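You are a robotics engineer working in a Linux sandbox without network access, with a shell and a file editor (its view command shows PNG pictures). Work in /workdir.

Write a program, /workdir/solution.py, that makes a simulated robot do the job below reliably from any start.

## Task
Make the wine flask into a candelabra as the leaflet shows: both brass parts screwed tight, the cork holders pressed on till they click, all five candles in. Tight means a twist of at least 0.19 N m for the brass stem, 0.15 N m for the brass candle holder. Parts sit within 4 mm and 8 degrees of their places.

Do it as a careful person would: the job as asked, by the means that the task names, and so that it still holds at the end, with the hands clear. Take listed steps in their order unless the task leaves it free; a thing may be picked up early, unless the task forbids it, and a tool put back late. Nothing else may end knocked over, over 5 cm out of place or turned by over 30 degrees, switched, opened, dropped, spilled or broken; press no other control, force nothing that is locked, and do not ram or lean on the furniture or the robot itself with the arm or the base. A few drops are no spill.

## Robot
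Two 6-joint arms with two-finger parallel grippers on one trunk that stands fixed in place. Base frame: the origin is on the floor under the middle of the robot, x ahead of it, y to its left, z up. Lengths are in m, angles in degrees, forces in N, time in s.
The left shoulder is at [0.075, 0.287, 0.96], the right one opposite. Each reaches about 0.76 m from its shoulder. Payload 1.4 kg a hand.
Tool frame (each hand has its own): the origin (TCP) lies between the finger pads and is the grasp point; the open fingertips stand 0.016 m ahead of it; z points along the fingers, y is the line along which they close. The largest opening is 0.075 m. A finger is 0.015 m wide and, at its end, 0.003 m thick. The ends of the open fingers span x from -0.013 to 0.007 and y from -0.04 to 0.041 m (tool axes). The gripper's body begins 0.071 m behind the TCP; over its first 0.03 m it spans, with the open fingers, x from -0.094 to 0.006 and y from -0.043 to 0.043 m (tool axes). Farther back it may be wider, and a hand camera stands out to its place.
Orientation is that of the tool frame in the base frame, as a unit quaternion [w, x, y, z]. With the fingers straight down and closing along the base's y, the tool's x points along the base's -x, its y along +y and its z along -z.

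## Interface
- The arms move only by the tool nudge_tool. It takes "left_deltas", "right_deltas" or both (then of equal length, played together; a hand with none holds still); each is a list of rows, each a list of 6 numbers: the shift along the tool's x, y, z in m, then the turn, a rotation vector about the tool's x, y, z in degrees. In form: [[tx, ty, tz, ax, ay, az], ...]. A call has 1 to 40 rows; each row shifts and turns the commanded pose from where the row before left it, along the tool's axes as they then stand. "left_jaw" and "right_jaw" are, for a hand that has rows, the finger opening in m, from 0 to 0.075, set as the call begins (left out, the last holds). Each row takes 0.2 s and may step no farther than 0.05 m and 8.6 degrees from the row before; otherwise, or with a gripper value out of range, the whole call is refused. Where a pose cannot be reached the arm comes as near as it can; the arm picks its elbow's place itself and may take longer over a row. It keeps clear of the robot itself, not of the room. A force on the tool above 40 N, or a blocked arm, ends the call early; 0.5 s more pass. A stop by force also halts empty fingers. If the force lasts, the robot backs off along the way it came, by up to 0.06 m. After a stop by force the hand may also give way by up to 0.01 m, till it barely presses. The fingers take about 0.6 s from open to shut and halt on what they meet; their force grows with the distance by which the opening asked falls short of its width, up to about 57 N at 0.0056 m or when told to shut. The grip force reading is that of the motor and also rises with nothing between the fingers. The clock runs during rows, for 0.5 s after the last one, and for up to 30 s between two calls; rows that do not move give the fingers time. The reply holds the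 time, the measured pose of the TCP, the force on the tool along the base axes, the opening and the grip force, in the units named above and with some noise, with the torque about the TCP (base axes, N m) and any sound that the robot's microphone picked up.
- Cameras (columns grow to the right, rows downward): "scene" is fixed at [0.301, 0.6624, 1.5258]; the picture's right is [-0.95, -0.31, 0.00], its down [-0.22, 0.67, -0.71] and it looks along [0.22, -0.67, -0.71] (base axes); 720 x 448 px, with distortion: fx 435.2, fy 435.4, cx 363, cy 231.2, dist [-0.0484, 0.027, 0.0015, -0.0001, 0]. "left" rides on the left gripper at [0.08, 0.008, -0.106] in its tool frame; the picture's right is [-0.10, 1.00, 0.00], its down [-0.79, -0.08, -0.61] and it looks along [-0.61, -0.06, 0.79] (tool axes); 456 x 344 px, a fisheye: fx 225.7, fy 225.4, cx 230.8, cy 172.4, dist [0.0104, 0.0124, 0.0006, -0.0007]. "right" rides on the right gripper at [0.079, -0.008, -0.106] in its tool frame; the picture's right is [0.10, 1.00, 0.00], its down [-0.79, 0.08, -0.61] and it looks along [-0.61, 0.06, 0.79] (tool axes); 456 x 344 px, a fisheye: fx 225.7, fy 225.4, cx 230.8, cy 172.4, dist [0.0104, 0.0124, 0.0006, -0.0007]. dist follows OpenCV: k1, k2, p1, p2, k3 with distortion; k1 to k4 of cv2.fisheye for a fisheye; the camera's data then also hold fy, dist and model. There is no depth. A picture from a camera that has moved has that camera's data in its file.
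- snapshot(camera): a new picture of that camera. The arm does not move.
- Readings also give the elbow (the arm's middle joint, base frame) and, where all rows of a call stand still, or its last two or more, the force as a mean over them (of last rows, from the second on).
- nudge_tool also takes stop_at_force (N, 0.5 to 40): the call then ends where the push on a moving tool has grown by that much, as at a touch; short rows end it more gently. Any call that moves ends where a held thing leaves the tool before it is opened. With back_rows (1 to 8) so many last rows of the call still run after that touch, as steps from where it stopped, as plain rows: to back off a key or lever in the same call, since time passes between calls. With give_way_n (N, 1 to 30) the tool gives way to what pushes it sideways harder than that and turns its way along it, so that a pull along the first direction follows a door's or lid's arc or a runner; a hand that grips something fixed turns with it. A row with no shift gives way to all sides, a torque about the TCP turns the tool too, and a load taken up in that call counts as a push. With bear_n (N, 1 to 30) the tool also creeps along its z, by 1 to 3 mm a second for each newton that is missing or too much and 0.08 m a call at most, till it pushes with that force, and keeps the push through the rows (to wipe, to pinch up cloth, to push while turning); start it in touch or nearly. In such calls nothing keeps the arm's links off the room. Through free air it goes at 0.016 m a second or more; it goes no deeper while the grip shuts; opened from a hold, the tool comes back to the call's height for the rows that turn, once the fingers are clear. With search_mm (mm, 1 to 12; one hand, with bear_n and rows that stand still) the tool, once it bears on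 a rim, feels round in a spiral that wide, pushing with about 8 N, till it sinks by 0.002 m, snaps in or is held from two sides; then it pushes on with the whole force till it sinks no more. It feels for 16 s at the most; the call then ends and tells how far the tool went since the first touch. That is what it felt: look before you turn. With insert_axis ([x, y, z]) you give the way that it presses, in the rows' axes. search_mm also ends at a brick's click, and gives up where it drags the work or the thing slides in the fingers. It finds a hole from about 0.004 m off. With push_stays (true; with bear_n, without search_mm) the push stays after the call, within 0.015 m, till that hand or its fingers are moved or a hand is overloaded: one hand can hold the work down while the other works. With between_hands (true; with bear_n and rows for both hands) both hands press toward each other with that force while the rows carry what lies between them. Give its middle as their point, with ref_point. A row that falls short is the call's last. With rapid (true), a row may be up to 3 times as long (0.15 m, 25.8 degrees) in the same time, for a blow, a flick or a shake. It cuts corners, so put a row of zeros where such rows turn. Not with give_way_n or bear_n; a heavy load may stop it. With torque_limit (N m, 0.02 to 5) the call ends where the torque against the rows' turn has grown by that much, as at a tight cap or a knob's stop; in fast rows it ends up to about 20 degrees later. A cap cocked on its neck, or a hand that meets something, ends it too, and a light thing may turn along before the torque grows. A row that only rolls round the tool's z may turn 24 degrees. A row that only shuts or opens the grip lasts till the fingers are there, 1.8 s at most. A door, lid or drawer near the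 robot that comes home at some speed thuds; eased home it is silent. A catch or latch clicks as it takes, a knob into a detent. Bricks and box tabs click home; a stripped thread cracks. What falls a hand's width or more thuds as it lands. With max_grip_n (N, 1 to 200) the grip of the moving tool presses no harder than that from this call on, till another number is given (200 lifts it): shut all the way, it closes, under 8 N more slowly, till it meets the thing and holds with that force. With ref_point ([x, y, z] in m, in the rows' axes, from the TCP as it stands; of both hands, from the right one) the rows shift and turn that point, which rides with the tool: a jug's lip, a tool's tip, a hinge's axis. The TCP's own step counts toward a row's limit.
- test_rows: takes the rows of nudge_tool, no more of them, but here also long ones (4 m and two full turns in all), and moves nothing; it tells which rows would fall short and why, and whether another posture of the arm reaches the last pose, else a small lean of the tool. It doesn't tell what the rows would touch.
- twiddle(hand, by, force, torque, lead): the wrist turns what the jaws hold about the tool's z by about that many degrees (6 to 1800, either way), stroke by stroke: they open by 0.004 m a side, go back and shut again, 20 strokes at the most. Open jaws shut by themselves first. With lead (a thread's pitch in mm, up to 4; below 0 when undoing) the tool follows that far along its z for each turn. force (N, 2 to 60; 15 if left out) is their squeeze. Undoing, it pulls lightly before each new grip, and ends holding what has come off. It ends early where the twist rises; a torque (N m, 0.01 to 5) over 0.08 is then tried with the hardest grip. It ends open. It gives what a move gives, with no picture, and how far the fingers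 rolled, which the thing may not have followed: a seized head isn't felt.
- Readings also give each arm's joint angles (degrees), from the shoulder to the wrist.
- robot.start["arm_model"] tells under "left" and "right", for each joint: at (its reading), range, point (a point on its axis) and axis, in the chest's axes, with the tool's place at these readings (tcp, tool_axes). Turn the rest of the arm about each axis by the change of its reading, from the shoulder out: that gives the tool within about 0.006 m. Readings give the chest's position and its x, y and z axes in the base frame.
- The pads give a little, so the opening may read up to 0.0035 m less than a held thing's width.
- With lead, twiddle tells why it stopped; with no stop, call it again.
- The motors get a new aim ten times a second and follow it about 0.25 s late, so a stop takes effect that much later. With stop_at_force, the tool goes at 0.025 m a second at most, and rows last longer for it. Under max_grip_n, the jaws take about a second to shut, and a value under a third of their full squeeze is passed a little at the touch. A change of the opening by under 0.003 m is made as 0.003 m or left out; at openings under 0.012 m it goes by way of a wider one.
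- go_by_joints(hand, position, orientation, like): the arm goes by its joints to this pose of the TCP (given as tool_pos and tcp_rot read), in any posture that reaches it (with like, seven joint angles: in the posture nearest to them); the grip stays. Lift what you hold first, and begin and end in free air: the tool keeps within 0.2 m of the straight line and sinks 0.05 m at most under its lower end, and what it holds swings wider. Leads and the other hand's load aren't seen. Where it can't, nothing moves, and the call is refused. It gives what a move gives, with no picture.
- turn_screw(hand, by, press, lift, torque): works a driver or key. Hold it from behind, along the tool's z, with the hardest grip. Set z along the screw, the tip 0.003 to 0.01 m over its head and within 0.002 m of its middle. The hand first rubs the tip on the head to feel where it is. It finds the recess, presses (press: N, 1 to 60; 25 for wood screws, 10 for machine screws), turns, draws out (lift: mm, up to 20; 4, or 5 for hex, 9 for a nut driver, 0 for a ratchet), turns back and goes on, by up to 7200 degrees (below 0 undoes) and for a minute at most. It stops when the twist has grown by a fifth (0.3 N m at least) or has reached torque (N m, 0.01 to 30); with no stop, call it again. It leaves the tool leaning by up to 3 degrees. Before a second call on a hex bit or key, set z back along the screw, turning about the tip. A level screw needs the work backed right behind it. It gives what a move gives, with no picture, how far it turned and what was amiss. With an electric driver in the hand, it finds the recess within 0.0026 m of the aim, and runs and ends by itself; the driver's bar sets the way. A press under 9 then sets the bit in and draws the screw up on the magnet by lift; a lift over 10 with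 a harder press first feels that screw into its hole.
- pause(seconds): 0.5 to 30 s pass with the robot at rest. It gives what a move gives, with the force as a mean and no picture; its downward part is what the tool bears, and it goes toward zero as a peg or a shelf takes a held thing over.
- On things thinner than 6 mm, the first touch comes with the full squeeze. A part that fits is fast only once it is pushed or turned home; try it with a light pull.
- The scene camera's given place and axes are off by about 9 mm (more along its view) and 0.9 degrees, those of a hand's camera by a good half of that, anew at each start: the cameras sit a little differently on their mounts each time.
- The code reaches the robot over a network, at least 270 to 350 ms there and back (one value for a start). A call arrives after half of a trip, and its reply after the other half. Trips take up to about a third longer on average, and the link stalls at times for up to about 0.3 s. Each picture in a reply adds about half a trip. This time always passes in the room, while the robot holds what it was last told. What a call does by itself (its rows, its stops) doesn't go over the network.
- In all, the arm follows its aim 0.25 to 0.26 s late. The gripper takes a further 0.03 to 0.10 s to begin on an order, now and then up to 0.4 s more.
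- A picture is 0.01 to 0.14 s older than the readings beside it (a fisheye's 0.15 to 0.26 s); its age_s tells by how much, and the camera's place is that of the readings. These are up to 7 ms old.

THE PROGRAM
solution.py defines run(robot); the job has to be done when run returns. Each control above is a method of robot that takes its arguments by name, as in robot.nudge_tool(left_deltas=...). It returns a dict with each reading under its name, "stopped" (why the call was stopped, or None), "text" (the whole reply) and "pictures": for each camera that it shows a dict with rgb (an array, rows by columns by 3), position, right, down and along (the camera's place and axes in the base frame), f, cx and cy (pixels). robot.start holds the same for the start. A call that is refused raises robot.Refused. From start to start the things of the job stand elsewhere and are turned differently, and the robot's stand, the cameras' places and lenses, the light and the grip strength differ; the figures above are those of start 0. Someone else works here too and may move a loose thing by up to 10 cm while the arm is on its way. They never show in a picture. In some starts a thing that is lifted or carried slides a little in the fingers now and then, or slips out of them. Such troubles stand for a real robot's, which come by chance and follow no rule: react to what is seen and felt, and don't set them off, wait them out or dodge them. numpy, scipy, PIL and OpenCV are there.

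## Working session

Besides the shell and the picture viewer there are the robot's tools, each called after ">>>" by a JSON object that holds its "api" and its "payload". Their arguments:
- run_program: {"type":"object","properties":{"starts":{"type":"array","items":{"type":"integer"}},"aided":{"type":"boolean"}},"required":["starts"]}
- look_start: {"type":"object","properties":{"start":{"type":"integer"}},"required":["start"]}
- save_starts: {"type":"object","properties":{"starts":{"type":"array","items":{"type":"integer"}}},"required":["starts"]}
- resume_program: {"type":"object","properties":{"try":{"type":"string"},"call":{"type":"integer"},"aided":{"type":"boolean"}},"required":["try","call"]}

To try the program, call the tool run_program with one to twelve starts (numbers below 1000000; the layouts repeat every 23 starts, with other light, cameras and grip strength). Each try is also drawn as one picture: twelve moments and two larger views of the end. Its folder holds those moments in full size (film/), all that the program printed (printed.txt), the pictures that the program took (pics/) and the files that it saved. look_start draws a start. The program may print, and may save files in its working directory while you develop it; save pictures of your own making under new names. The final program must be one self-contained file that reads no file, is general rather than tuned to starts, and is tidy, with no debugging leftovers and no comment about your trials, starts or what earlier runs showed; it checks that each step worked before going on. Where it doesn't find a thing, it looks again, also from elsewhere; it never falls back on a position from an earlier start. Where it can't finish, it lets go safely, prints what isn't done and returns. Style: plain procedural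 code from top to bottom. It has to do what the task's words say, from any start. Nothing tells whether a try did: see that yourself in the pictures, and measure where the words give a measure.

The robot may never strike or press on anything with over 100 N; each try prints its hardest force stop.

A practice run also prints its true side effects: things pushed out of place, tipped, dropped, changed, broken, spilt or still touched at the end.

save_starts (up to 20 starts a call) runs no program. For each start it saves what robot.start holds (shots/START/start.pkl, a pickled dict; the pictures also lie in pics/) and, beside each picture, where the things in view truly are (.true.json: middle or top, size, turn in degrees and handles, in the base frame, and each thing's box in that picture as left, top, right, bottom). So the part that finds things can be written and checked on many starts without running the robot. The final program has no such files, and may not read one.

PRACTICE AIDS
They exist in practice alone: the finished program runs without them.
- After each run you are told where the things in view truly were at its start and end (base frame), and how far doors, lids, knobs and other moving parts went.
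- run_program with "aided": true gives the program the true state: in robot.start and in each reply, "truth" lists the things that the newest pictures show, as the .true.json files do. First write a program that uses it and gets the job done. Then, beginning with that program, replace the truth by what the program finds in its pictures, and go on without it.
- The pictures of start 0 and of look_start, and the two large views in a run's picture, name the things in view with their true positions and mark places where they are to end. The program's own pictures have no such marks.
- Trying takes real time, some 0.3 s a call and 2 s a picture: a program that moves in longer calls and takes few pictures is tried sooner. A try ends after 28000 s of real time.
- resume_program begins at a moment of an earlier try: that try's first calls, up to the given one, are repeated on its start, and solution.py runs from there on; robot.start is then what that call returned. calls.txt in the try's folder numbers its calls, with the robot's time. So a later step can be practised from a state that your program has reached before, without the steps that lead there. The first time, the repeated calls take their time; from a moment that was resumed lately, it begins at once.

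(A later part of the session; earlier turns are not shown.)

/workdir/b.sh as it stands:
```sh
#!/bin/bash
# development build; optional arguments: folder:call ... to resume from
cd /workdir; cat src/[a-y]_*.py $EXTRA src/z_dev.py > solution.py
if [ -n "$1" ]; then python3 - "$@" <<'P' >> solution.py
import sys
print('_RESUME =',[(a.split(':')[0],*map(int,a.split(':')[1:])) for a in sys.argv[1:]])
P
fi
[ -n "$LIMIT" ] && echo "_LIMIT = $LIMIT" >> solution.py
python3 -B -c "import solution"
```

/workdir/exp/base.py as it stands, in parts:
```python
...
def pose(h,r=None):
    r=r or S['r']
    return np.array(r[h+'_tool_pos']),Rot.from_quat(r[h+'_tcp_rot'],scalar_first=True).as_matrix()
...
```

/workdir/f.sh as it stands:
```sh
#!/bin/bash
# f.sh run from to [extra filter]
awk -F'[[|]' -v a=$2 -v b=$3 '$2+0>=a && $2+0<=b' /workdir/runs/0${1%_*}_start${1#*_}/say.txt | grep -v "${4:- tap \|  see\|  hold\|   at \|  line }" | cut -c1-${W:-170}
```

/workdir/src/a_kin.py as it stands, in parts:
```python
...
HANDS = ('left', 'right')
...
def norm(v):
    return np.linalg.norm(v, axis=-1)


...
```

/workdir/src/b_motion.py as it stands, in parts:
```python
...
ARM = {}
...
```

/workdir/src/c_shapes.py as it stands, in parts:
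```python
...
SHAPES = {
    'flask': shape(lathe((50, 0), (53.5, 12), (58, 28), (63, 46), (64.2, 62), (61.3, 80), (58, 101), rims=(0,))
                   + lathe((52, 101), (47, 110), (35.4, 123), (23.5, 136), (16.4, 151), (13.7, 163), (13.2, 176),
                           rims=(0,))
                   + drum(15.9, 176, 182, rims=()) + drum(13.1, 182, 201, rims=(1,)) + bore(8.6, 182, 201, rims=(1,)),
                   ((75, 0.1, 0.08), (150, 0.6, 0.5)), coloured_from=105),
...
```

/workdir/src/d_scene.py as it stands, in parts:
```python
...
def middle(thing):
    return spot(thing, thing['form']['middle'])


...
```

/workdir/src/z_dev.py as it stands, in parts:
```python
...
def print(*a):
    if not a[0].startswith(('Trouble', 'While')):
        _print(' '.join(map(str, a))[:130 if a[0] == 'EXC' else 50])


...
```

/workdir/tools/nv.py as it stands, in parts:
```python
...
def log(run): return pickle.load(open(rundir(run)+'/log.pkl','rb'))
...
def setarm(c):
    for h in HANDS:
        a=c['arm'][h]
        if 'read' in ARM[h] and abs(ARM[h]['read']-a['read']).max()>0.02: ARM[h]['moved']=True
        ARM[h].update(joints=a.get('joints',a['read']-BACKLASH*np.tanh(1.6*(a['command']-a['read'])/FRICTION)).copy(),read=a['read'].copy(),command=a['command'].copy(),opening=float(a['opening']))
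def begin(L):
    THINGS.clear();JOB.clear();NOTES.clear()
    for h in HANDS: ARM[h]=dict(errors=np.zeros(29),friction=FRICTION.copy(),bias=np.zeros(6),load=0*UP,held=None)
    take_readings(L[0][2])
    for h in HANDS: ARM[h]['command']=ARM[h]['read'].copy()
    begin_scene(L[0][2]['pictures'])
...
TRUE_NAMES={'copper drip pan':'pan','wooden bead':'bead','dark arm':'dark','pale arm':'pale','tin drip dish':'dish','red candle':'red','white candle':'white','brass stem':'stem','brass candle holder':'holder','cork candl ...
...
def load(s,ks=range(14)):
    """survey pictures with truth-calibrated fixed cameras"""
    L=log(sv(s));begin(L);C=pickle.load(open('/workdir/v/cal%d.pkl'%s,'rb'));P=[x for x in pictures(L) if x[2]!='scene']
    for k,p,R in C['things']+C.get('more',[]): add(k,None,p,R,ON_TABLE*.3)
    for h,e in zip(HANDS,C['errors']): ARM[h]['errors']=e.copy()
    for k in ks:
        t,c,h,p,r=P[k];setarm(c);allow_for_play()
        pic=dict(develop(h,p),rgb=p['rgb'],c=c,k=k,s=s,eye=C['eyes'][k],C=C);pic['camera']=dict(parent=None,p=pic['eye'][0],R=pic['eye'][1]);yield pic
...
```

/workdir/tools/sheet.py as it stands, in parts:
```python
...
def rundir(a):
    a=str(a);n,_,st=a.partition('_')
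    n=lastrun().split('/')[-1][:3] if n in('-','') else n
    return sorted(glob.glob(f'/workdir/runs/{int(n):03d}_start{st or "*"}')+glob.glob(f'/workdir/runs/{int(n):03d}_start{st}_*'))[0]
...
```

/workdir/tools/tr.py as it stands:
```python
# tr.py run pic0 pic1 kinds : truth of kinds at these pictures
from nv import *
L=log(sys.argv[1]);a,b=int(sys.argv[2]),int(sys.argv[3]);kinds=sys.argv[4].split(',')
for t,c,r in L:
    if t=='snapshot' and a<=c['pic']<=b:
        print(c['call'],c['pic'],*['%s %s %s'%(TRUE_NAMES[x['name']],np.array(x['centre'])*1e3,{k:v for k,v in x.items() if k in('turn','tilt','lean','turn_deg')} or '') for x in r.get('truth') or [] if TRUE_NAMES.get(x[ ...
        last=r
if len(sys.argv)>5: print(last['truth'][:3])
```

```bash
cd /workdir && cat tools/j.py; ./f.sh 39_5 1642 1742 " tap \|  see\|   at " | cut -c1-110 | head -70
```

```text
from nv import *
L=log(sys.argv[1]);h=sys.argv[2];a,b=int(sys.argv[3]),int(sys.argv[4])
for hh in HANDS: ARM[hh]={}
last=None
for k,(t,c,r) in enumerate(L[:-1]):
    if t!='nudge_tool' or not a<=c['call']<=b: continue
    take_readings(r);q=ARM[h]['read'];cm=L[k+1][1]['arm'][h]['command']
    if last is not None: print(c['call'],'dc',(cm-last[0]).round(1),'dq',(q-last[1]).round(2),'lag',(cm-q).round(1),(forward(h,q)[0]-forward(h,last[1])[0]).round(1))
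    last=cm,q
print(q,'\n',jacobian(h,q)[:3])
[1642|501]   ON red r 0.72 0.97 0.80 False [0.  0.  0.1] 1.90
[1642|501] STEP put a candle in
[1642|501] bring red 3.84
[1642|501] fetch red right [ 419. -497.  787.] pitch 40.00
[1654|504]   got 12.00 [0.  0.8 0.6]
[1656|505]   hold r 0.84 2 False [29.1 -0.1 44. ] [-0.61  0.   -0.8 ]
[1657|505]   watch 4.15 227.00 175.00
[1660|506]   hold l 0.86 4 True [33.2 -0.2 50.9] [-0.62  0.02 -0.79]
[1661|507]   hold r 0.83 4 True [29.3 -0.1 43.6] [-0.58 -0.   -0.81]
[1661|507]   line [ 0.51 -0.67 17.63] miss 3.20 askew 2.1
[1679|508]   hold l 0.78 1 True [29.9 -0.1 47.5] [-0.62 -0.01 -0.78]
[1680|509]   hold r 0.76 13 True [36.2 -0.6 38.2] [-0.64  0.   -0.77]
[1680|509]   line [-3.12 -6.65  4.65] miss 6.71 askew 4.6
[1683|510]   hold l 0.60 4 False [36.8 -0.7 37. ] [-0.62  0.   -0.78]
[1684|511]   hold r 0.51 8 False [36.6 -0.7 37.2] [-0.62  0.   -0.78]
[1684|511]   line [-1.25 -2.75  9.09] miss 1.72 askew 0.9
[1697|512]   hold l 0.59 6 False [36.7 -0.7 36.9] [-0.63  0.   -0.78]
[1698|513]   hold r 0.56 8 False [36.4 -0.7 37. ] [-0.63  0.   -0.78]
[1698|513]   line [-0.9  -0.63  7.75] miss 0.24 askew 0.4
[1699|513]   wiggle [0.2 0.4 3.9]
[1701|514]   hold l 0.55 5 False [36.4 -0.7 37.3] [-0.62  0.   -0.78]
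[1702|515]   hold r 0.57 8 False [36.7 -0.7 37.1] [-0.62  0.   -0.78]
[1702|515]   DIP red 0 [0.9 1.7 3. ] [ 0.3  1.9 -0.2  0.3  0.3 -0.2]
[1703|515]   watch 5.07 218.00 115.00
[1706|516]   hold l 0.74 9 True [35.  -1.6 46.1] [-0.49 -0.08 -0.87]
[1707|517]   hold r 0.72 27 False [28.9  0.1 47.7] [-0.6  0.  -0.8]
[1707|517]   line [ 6.65 13.11  4.15] miss 15.26 askew 3.1
[1711|518]   hold l 0.78 1 True [28.8 -0.1 47.5] [-0.7   0.03 -0.72]
[1712|519]   hold r 0.67 8 False [28.2  0.  46.6] [-0.65  0.01 -0.76]
[1712|519]   line [-0.46  0.22  8.04] miss 1.20 askew 4.2
[1718|520]   hold l 0.73 2 False [28.3 -0.1 46.7] [-0.67  0.02 -0.75]
[1719|521]   hold r 0.70 5 False [28.5 -0.1 46.1] [-0.66  0.01 -0.75]
[1719|521]   line [-1.15 -1.11  7.88] miss 0.32 askew 0.5
[1721|522]   hold l 0.77 1 False [28.5 -0.2 46.1] [-0.66  0.01 -0.75]
[1722|523]   hold r 0.70 5 False [28.6 -0.1 45.5] [-0.65  0.01 -0.76]
[1722|523]   DIP red 1 [ 0.2 -0.1 -4.3] [ 0.3  0.8 -0.5  0.6  0.2 -0.2]
[1724|524]   hold l 0.82 1 False [28.6 -0.1 45.4] [-0.65  0.01 -0.76]
[1725|525]   hold r 0.73 3 False [28.4 -0.1 45. ] [-0.65  0.01 -0.76]
[1725|525]   down [ 0.  -0.6  0.5] [-2.2  2.8  1. ]
[1729|526]   ON red l 0.90 1.00 0.77 False [-0.1  0.1  0.3] 0.90
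[1730|527]   ON red r 0.77 0.97 0.79 False [-0.  -0.   0.2] 1.30
[1730|527] STEP look the candelabra over
[1733|528]   ON white l 0.23 0.81 0.77 False [ 0. -0.  0.] 1.60
[1736|529]   ON white r 0.75 0.93 0.85 True [-0.1  0.6  6.6] 4.50
[1739|530]   ON white l 0.81 0.97 1.00 True [0.2 0.3 3.8] 14.00
[1742|531]   ON white r 0.76 1.00 1.00 False [-0.   0.  -0.3] 13.80
[1742|531] TROUBLE the white candle is not in its holder
```

```bash
cd /workdir && cat tools/g1.py; cat > tools/ct.py <<'E'
# ct.py run pic0 pic1 kind: estimate (before the picture) of the held part against truth, relative to the mounted holder
from nv import *
L=log(sys.argv[1]);a,b=int(sys.argv[2]),int(sys.argv[3]);kind=sys.argv[4];ref=sys.argv[5] if len(sys.argv)>5 else 'holder'
begin(L)
N=pickle.load(open(rundir(sys.argv[1])+'/notes.pkl','rb'))
for t,c,r in L:
    if t=='snapshot' and a<=c['pic']<=b:
        setarm(c)
        for h in HANDS: ARM[h]['errors']=c['arm'][h]['errors']
        things,cams=pickle.loads(c['things']);by={t['number']:t for t in things}
        for t in things:
            t['form']=SHAPES[t['kind']]
            if isinstance(t['parent'],int): t['parent']=by[t['parent']]
        held=[t for t in things if t['parent'] in HANDS]
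        if not held: continue
        held=held[0];m=middle(held)
        def near(k,m):
            T=[np.array(x['centre'])*1e3 for x in r.get('truth') or [] if TRUE_NAMES.get(x['name'])==k]
            return min(T,key=lambda p:norm(p-m)) if T else m*np.nan
        R=min([t for t in things if t['kind']==ref],key=lambda t:norm(middle(t)-m))
        fits=[f for f in N if f['pic']==c['pic'] and f['kind']==held['kind'] and norm(f['p']-pose(held)[0])<25]
        print(c['call'],c['pic'],list(r['pictures'])[0][0],'est-true',(m-near(held['kind'],m)).round(1),'ref',(middle(R)-near(ref,middle(R))).round(1),'true over',(near(held['kind'],m)-near(ref,middle(R))).round(),[(round(f['score'],2),f['change'][:3].round(1)) for f in fits])
E
./py tools/ct.py 39_44 490 500 white; ./py tools/ct.py 39_44 336 346 red cork; ./py tools/ct.py 39_5 505 520 red cork
```

```text
from nv import *
def setat(L,call):
    t,c,r=[x for x in L[1:] if x[1]['call']==call+1][0]
    for h in HANDS:
        a=c['arm'][h];ARM[h]=dict(a,opening=float(a['opening']),held=None)
if __name__=='__main__':
  L=log('37_22')
  for call in (102,103,107):
    setat(L,call);c,r=balls('left',joints('left'),68);d=norm((abs(c-PLATFORM[0])-PLATFORM[1]).clip(0))-r
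    i=np.argsort(d)[:5];print(call,joints('left'),[(k,c[k].round(),d[k].round()) for k in i]);print(np.array(chain('left',joints('left'))[0]).round().tolist(),ARM['left']['errors'][:6],ARM['left']['errors'][18:23])
  for run,call in (('37_22',483),('37_16',955)):
    setat(log(run),call);(a,ra),(b,rb)=[balls(h,ARM[h]['command'],ARM[h]['opening']) for h in HANDS];d=cdist(a,b)-ra[:,None]-rb;i=np.unravel_index(d.argmin(),d.shape);print(d.min(),i,np.r_[np.zeros((11,4)),hand_balls(20)][list(i)])
    (a,ra),(b,rb)=[balls(h,joints(h),ARM[h]['opening']) for h in HANDS];print((cdist(a,b)-ra[:,None]-rb).min())
    for h in HANDS: ARM[h]['errors']*=0
    (a,ra),(b,rb)=[balls(h,ARM[h]['command'],ARM[h]['opening']) for h in HANDS];print((cdist(a,b)-ra[:,None]-rb).min())
1866 490 r est-true [12.3  5.2 -0.2] ref [5.2 4.3 0.8] true over [ 213. -493. -181.] [(np.float64(0.81), array([-1.3, -0.2,  0.8]))]
1869 491 l est-true [5.4 3.6 3.2] ref [5.2 4.3 0.8] true over [ 1. -1. 63.] [(np.float64(0.87), array([ 0.1,  0.1, -9.4]))]
1870 492 r est-true [ 5.4  3.7 -6.2] ref [5.2 4.4 0.8] true over [ 1. -1. 63.] [(np.float64(0.56), array([ 0.2, -0.2,  0.7]))]
1878 493 l est-true [ 4.6  4.2 -4.6] ref [5.2 4.3 0.8] true over [-1. -1. 70.] [(np.float64(0.73), array([ 0.4, -0.3,  1.2]))]
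1879 494 r est-true [ 4.6  4.1 -3.5] ref [5.2 4.4 0.8] true over [-1. -1. 70.] [(np.float64(0.68), array([-0.2, -0.4, -5.4]))]
1883 495 l est-true [  4.5   3.3 -10.3] ref [5.2 4.4 0.8] true over [ 1.  2. 73.] [(np.float64(0.78), array([-0.4,  1.3, -5.8]))]
1884 496 r est-true [  4.2   4.5 -16.1] ref [5.1 4.4 0.8] true over [ 1.  2. 73.] [(np.float64(0.66), array([ 0.5, -0.9, -0.8]))]
1894 497 l est-true [  4.9   4.8 -16.4] ref [5.1 4.5 0.7] true over [-1. -1. 79.] [(np.float64(0.64), array([-1.4,  1. , -5.1]))]
1895 498 r est-true [  4.7   4.7 -19.2] ref [5.1 4.5 0.7] true over [-1. -1. 79.] [(np.float64(0.7), array([-0.5, -0.8, -1.4]))]
1897 499 l est-true [  4.4   3.7 -18.7] ref [5.1 4.5 0.7] true over [ 0.  2. 80.] [(np.float64(0.67), array([-0.7,  1.4, -4.1]))]
1898 500 r est-true [  4.6   4.3 -21.7] ref [5.  4.5 0.8] true over [ 0.  2. 80.] [(np.float64(0.54), array([1.4, 2. , 7.1]))]
1168 336 r est-true [11.1  5.   1. ] ref [nan nan nan] true over [nan nan nan] [(np.float64(0.83), array([-1.9,  0.4,  0.8]))]
1171 337 l est-true [5.2 4.8 4.3] ref [nan nan nan] true over [nan nan nan] [(np.float64(0.7), array([ 3. ,  2.7, -5.1]))]
1172 338 r est-true [7.7 6.9 0.3] ref [nan nan nan] true over [nan nan nan] [(np.float64(0.76), array([-0.4, -0.4,  0.3]))]
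1174 339 l est-true [6.2 6.7 2.7] ref [nan nan nan] true over [nan nan nan] [(np.float64(0.79), array([ 0.7,  1.7, -3.1]))]
1175 340 r est-true [ 7.1  8.6 -0.4] ref [nan nan nan] true over [nan nan nan] [(np.float64(0.78), array([-4.8, -5.5,  4.5]))]
1192 341 l est-true [2.1 2.6 3.1] ref [nan nan nan] true over [nan nan nan] [(np.float64(0.78), array([ 4.5,  5.9, -2.2]))]
1193 342 r est-true [6.6 8.3 0.9] ref [nan nan nan] true over [nan nan nan] [(np.float64(0.81), array([-2.2, -3.7,  2.3]))]
1210 343 l est-true [5.2 5.4 2.9] ref [nan nan nan] true over [nan nan nan] [(np.float64(0.73), array([ 2. ,  3. , -1.9]))]
1211 344 r est-true [7.4 8.1 0.9] ref [nan nan nan] true over [nan nan nan] [(np.float64(0.8), array([-3.2, -3.7,  2.3]))]
1227 345 l est-true [4.7 4.  3.4] ref [nan nan nan] true over [nan nan nan] [(np.float64(0.79), array([ 2. ,  4.9, -2.2]))]
1228 346 r est-true [6.7 8.7 1. ] ref [nan nan nan] true over [nan nan nan] [(np.float64(0.8), array([-3.1, -5.7,  2.6]))]
1656 505 r est-true [-1.  -8.   1.1] ref [nan nan nan] true over [nan nan nan] [(np.float64(0.84), array([-2.4,  2.2,  0.9]))]
1660 506 l est-true [ 3.2 -6.3  3.5] ref [nan nan nan] true over [nan nan nan] [(np.float64(0.86), array([ 0.3,  1.6, -8.8]))]
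1661 507 r est-true [ 3.3 -4.7 -5.3] ref [nan nan nan] true over [nan nan nan] [(np.float64(0.83), array([-1.3, -3.8,  9. ]))]
1679 508 l est-true [ 1.5 -7.8  4. ] ref [nan nan nan] true over [nan nan nan] [(np.float64(0.78), array([ 2.2,  3.4, -3.8]))]
1680 509 r est-true [ 3.5 -4.3  0.1] ref [nan nan nan] true over [nan nan nan] [(np.float64(0.76), array([-4.4, -8.4,  5. ]))]
1683 510 l est-true [ -1.4 -12.9   4.1] ref [nan nan nan] true over [nan nan nan] [(np.float64(0.6), array([-1.2, -2.8, -0.2]))]
1684 511 r est-true [ -2.7 -15.4   4. ] ref [nan nan nan] true over [nan nan nan] [(np.float64(0.51), array([0.2, 0.4, 0.2]))]
1697 512 l est-true [ -1.6 -15.1   3.6] ref [nan nan nan] true over [nan nan nan] [(np.float64(0.59), array([ 0.4, -0.5,  2.5]))]
1698 513 r est-true [ -1.5 -15.1   5.5] ref [nan nan nan] true over [nan nan nan] [(np.float64(0.56), array([ 0.2,  0.4, -0. ]))]
1701 514 l est-true [ -1.9 -15.7   4.5] ref [nan nan nan] true over [nan nan nan] [(np.float64(0.55), array([-0.8, -0.2, -2.2]))]
1702 515 r est-true [ -2.3 -16.1   2.9] ref [nan nan nan] true over [nan nan nan] [(np.float64(0.57), array([0.2, 0.3, 0.2]))]
1706 516 l est-true [ -1.8 -15.4   4.3] ref [nan nan nan] true over [nan nan nan] [(np.float64(0.74), array([ 5. , -1.2, -6.4]))]
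1707 517 r est-true [  2.5 -17.3  -2.5] ref [nan nan nan] true over [nan nan nan] [(np.float64(0.72), array([ 0.6, 10.9,  5.7]))]
1711 518 l est-true [ 3.4 -5.3  0.7] ref [nan nan nan] true over [nan nan nan] [(np.float64(0.78), array([1.3, 5.3, 0.4]))]
1712 519 r est-true [4.7 0.2 0.7] ref [nan nan nan] true over [nan nan nan] [(np.float64(0.67), array([-0.9, -4.7,  2.2]))]
1718 520 l est-true [ 4.1 -2.3  2. ] ref [nan nan nan] true over [nan nan nan] [(np.float64(0.73), array([-0. ,  1.1, -1.2]))]
```

```bash
cd /workdir && cat > solution.py <<'E'
def run(robot):
    pass
E
```

```text
(no output)
```

>>> {"api": "resume_program", "payload": {"try": "039_start44", "call": 1900}}

```text
start 44: the program ran to its end; ended at 3433 s after 0 calls; force stops 0; side effects: wc candle5 is still touched; picture: runs/040_start44/film.png
truly, at the start (base frame, m): copper drip pan middle [0.666, -0.136, 0.745], turned -97.0 degrees; wooden bead middle [0.462, 0.032, 0.752], turned -147.0 degrees; dark arm middle [0.563, 0.158, 0.753], turned -86.0 degrees; pale arm middle [0.484, 0.373, 0.753], turned -159.0 degrees; tin drip dish middle [0.395, 0.124, 0.744], turned -65.0 degrees; red candle middle [0.558, -0.368, 0.787], turned -71.0 degrees; tin drip dish middle [0.305, 0.071, 0.744], turned -163.0 degrees; red candle middle [0.57, -0.402, 0.787], turned -71.0 degrees; tin drip dish middle [0.303, 0.197, 0.744], turned 156.0 degrees; red candle middle [0.582, -0.436, 0.787], turned -71.0 degrees; tin drip dish middle [0.331, -0.003, 0.744], turned 65.0 degrees; red candle middle [0.594, -0.47, 0.787], turned -71.0 degrees; tin drip dish middle [0.443, 0.256, 0.744], turned 75.0 degrees; white candle middle [0.606, -0.504, 0.787], turned -71.0 degrees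; brass stem middle [0.321, 0.351, 0.758], turned -139.0 degrees; brass candle holder middle [0.58, -0.303, 0.754], turned 127.0 degrees
truly, at the end (base frame, m): copper drip pan middle [0.39, -0.01, 0.951], turned -60.0 degrees; wooden bead middle [0.391, -0.01, 0.982], turned -160.0 degrees; dark arm middle [0.391, -0.01, 0.969], turned -88.0 degrees; pale arm middle [0.391, -0.01, 0.969], turned -177.0 degrees; tin drip dish middle [0.393, -0.094, 0.975], turned -100.0 degrees; red candle middle [0.476, -0.005, 1.03], turned -16.0 degrees; tin drip dish middle [0.387, 0.075, 0.975], turned -140.0 degrees; red candle middle [0.388, 0.075, 1.03], turned 9.0 degrees; tin drip dish middle [0.305, -0.014, 0.975], turned 164.0 degrees; red candle middle [0.58, -0.436, 0.787], turned -71.0 degrees; tin drip dish middle [0.391, -0.01, 0.999], turned 86.0 degrees; red candle middle [0.592, -0.47, 0.787], turned -71.0 degrees; tin drip dish middle [0.476, -0.005, 0.975], turned 65.0 degrees; white candle middle [0.39, -0.013, 1.086], turned -25.0 degrees; brass stem middle [0.391, -0.01, 0.965], turned -113.0 degrees; brass candle holder middle [0.391, -0.01, 1.011], turned 179.0 degrees
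```

```bash
cd /workdir; ./b.sh; ls runs | tail -3; ls runs/040*/ ; ls runs/040*/pics | wc -l; ls runs/040*/pics | tail -3; cat tools/sheet.py
```

```text
039_start44
039_start5
040_start44
calls.txt
film
film.png
printed.txt
solution.py
0
import sys,glob,pickle,numpy as np,cv2
def lastrun(): return sorted(glob.glob('/workdir/runs/*'))[-1]
def rundir(a):
    a=str(a);n,_,st=a.partition('_')
    n=lastrun().split('/')[-1][:3] if n in('-','') else n
    return sorted(glob.glob(f'/workdir/runs/{int(n):03d}_start{st or "*"}')+glob.glob(f'/workdir/runs/{int(n):03d}_start{st}_*'))[0]
def pics(d):
    L=pickle.load(open(d+'/log.pkl','rb'))
    return [(t,c,p) for t,_,r in L[1:] for c,p in r.get('pictures',{}).items()]
def sheet(ims,cols,out='/workdir/v/a.png'):
    H=max(i.shape[0] for i in ims);W=max(i.shape[1] for i in ims)
    A=np.zeros((H*((len(ims)+cols-1)//cols),W*cols,3),np.uint8)
    for k,i in enumerate(ims): A[k//cols*H:k//cols*H+i.shape[0],k%cols*W:k%cols*W+i.shape[1]]=i
    cv2.imwrite(out,A[:,:,::-1])
if __name__=='__main__':
    P=pics(rundir(sys.argv[1]));sel=eval(sys.argv[2]) if sys.argv[2]!='all' else range(len(P));sc=float(sys.argv[3]);cols=int(sys.argv[4])
    crop=eval(sys.argv[5]) if len(sys.argv)>5 else None
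    ims=[]
    for k in sel:
        t,c,p=P[k];im=np.array(p['rgb'])
        if crop: im=im[crop[1]:crop[3],crop[0]:crop[2]]
        elif c=='scene' and any(P[j][1]!='scene' for j in sel): im=cv2.resize(im,(456,284),interpolation=cv2.INTER_AREA)
        im=cv2.resize(im,None,fx=sc,fy=sc,interpolation=cv2.INTER_CUBIC if sc>1 else cv2.INTER_AREA)
        cv2.putText(im,f'{k} {c} {t[5:]}',(3,12),0,0.45,(255,255,0),1);ims.append(im)
    sheet(ims,cols);print(len(P))ls: cannot access 'runs/040*/pics': No such file or directory
ls: cannot access 'runs/040*/pics': No such file or directory
```

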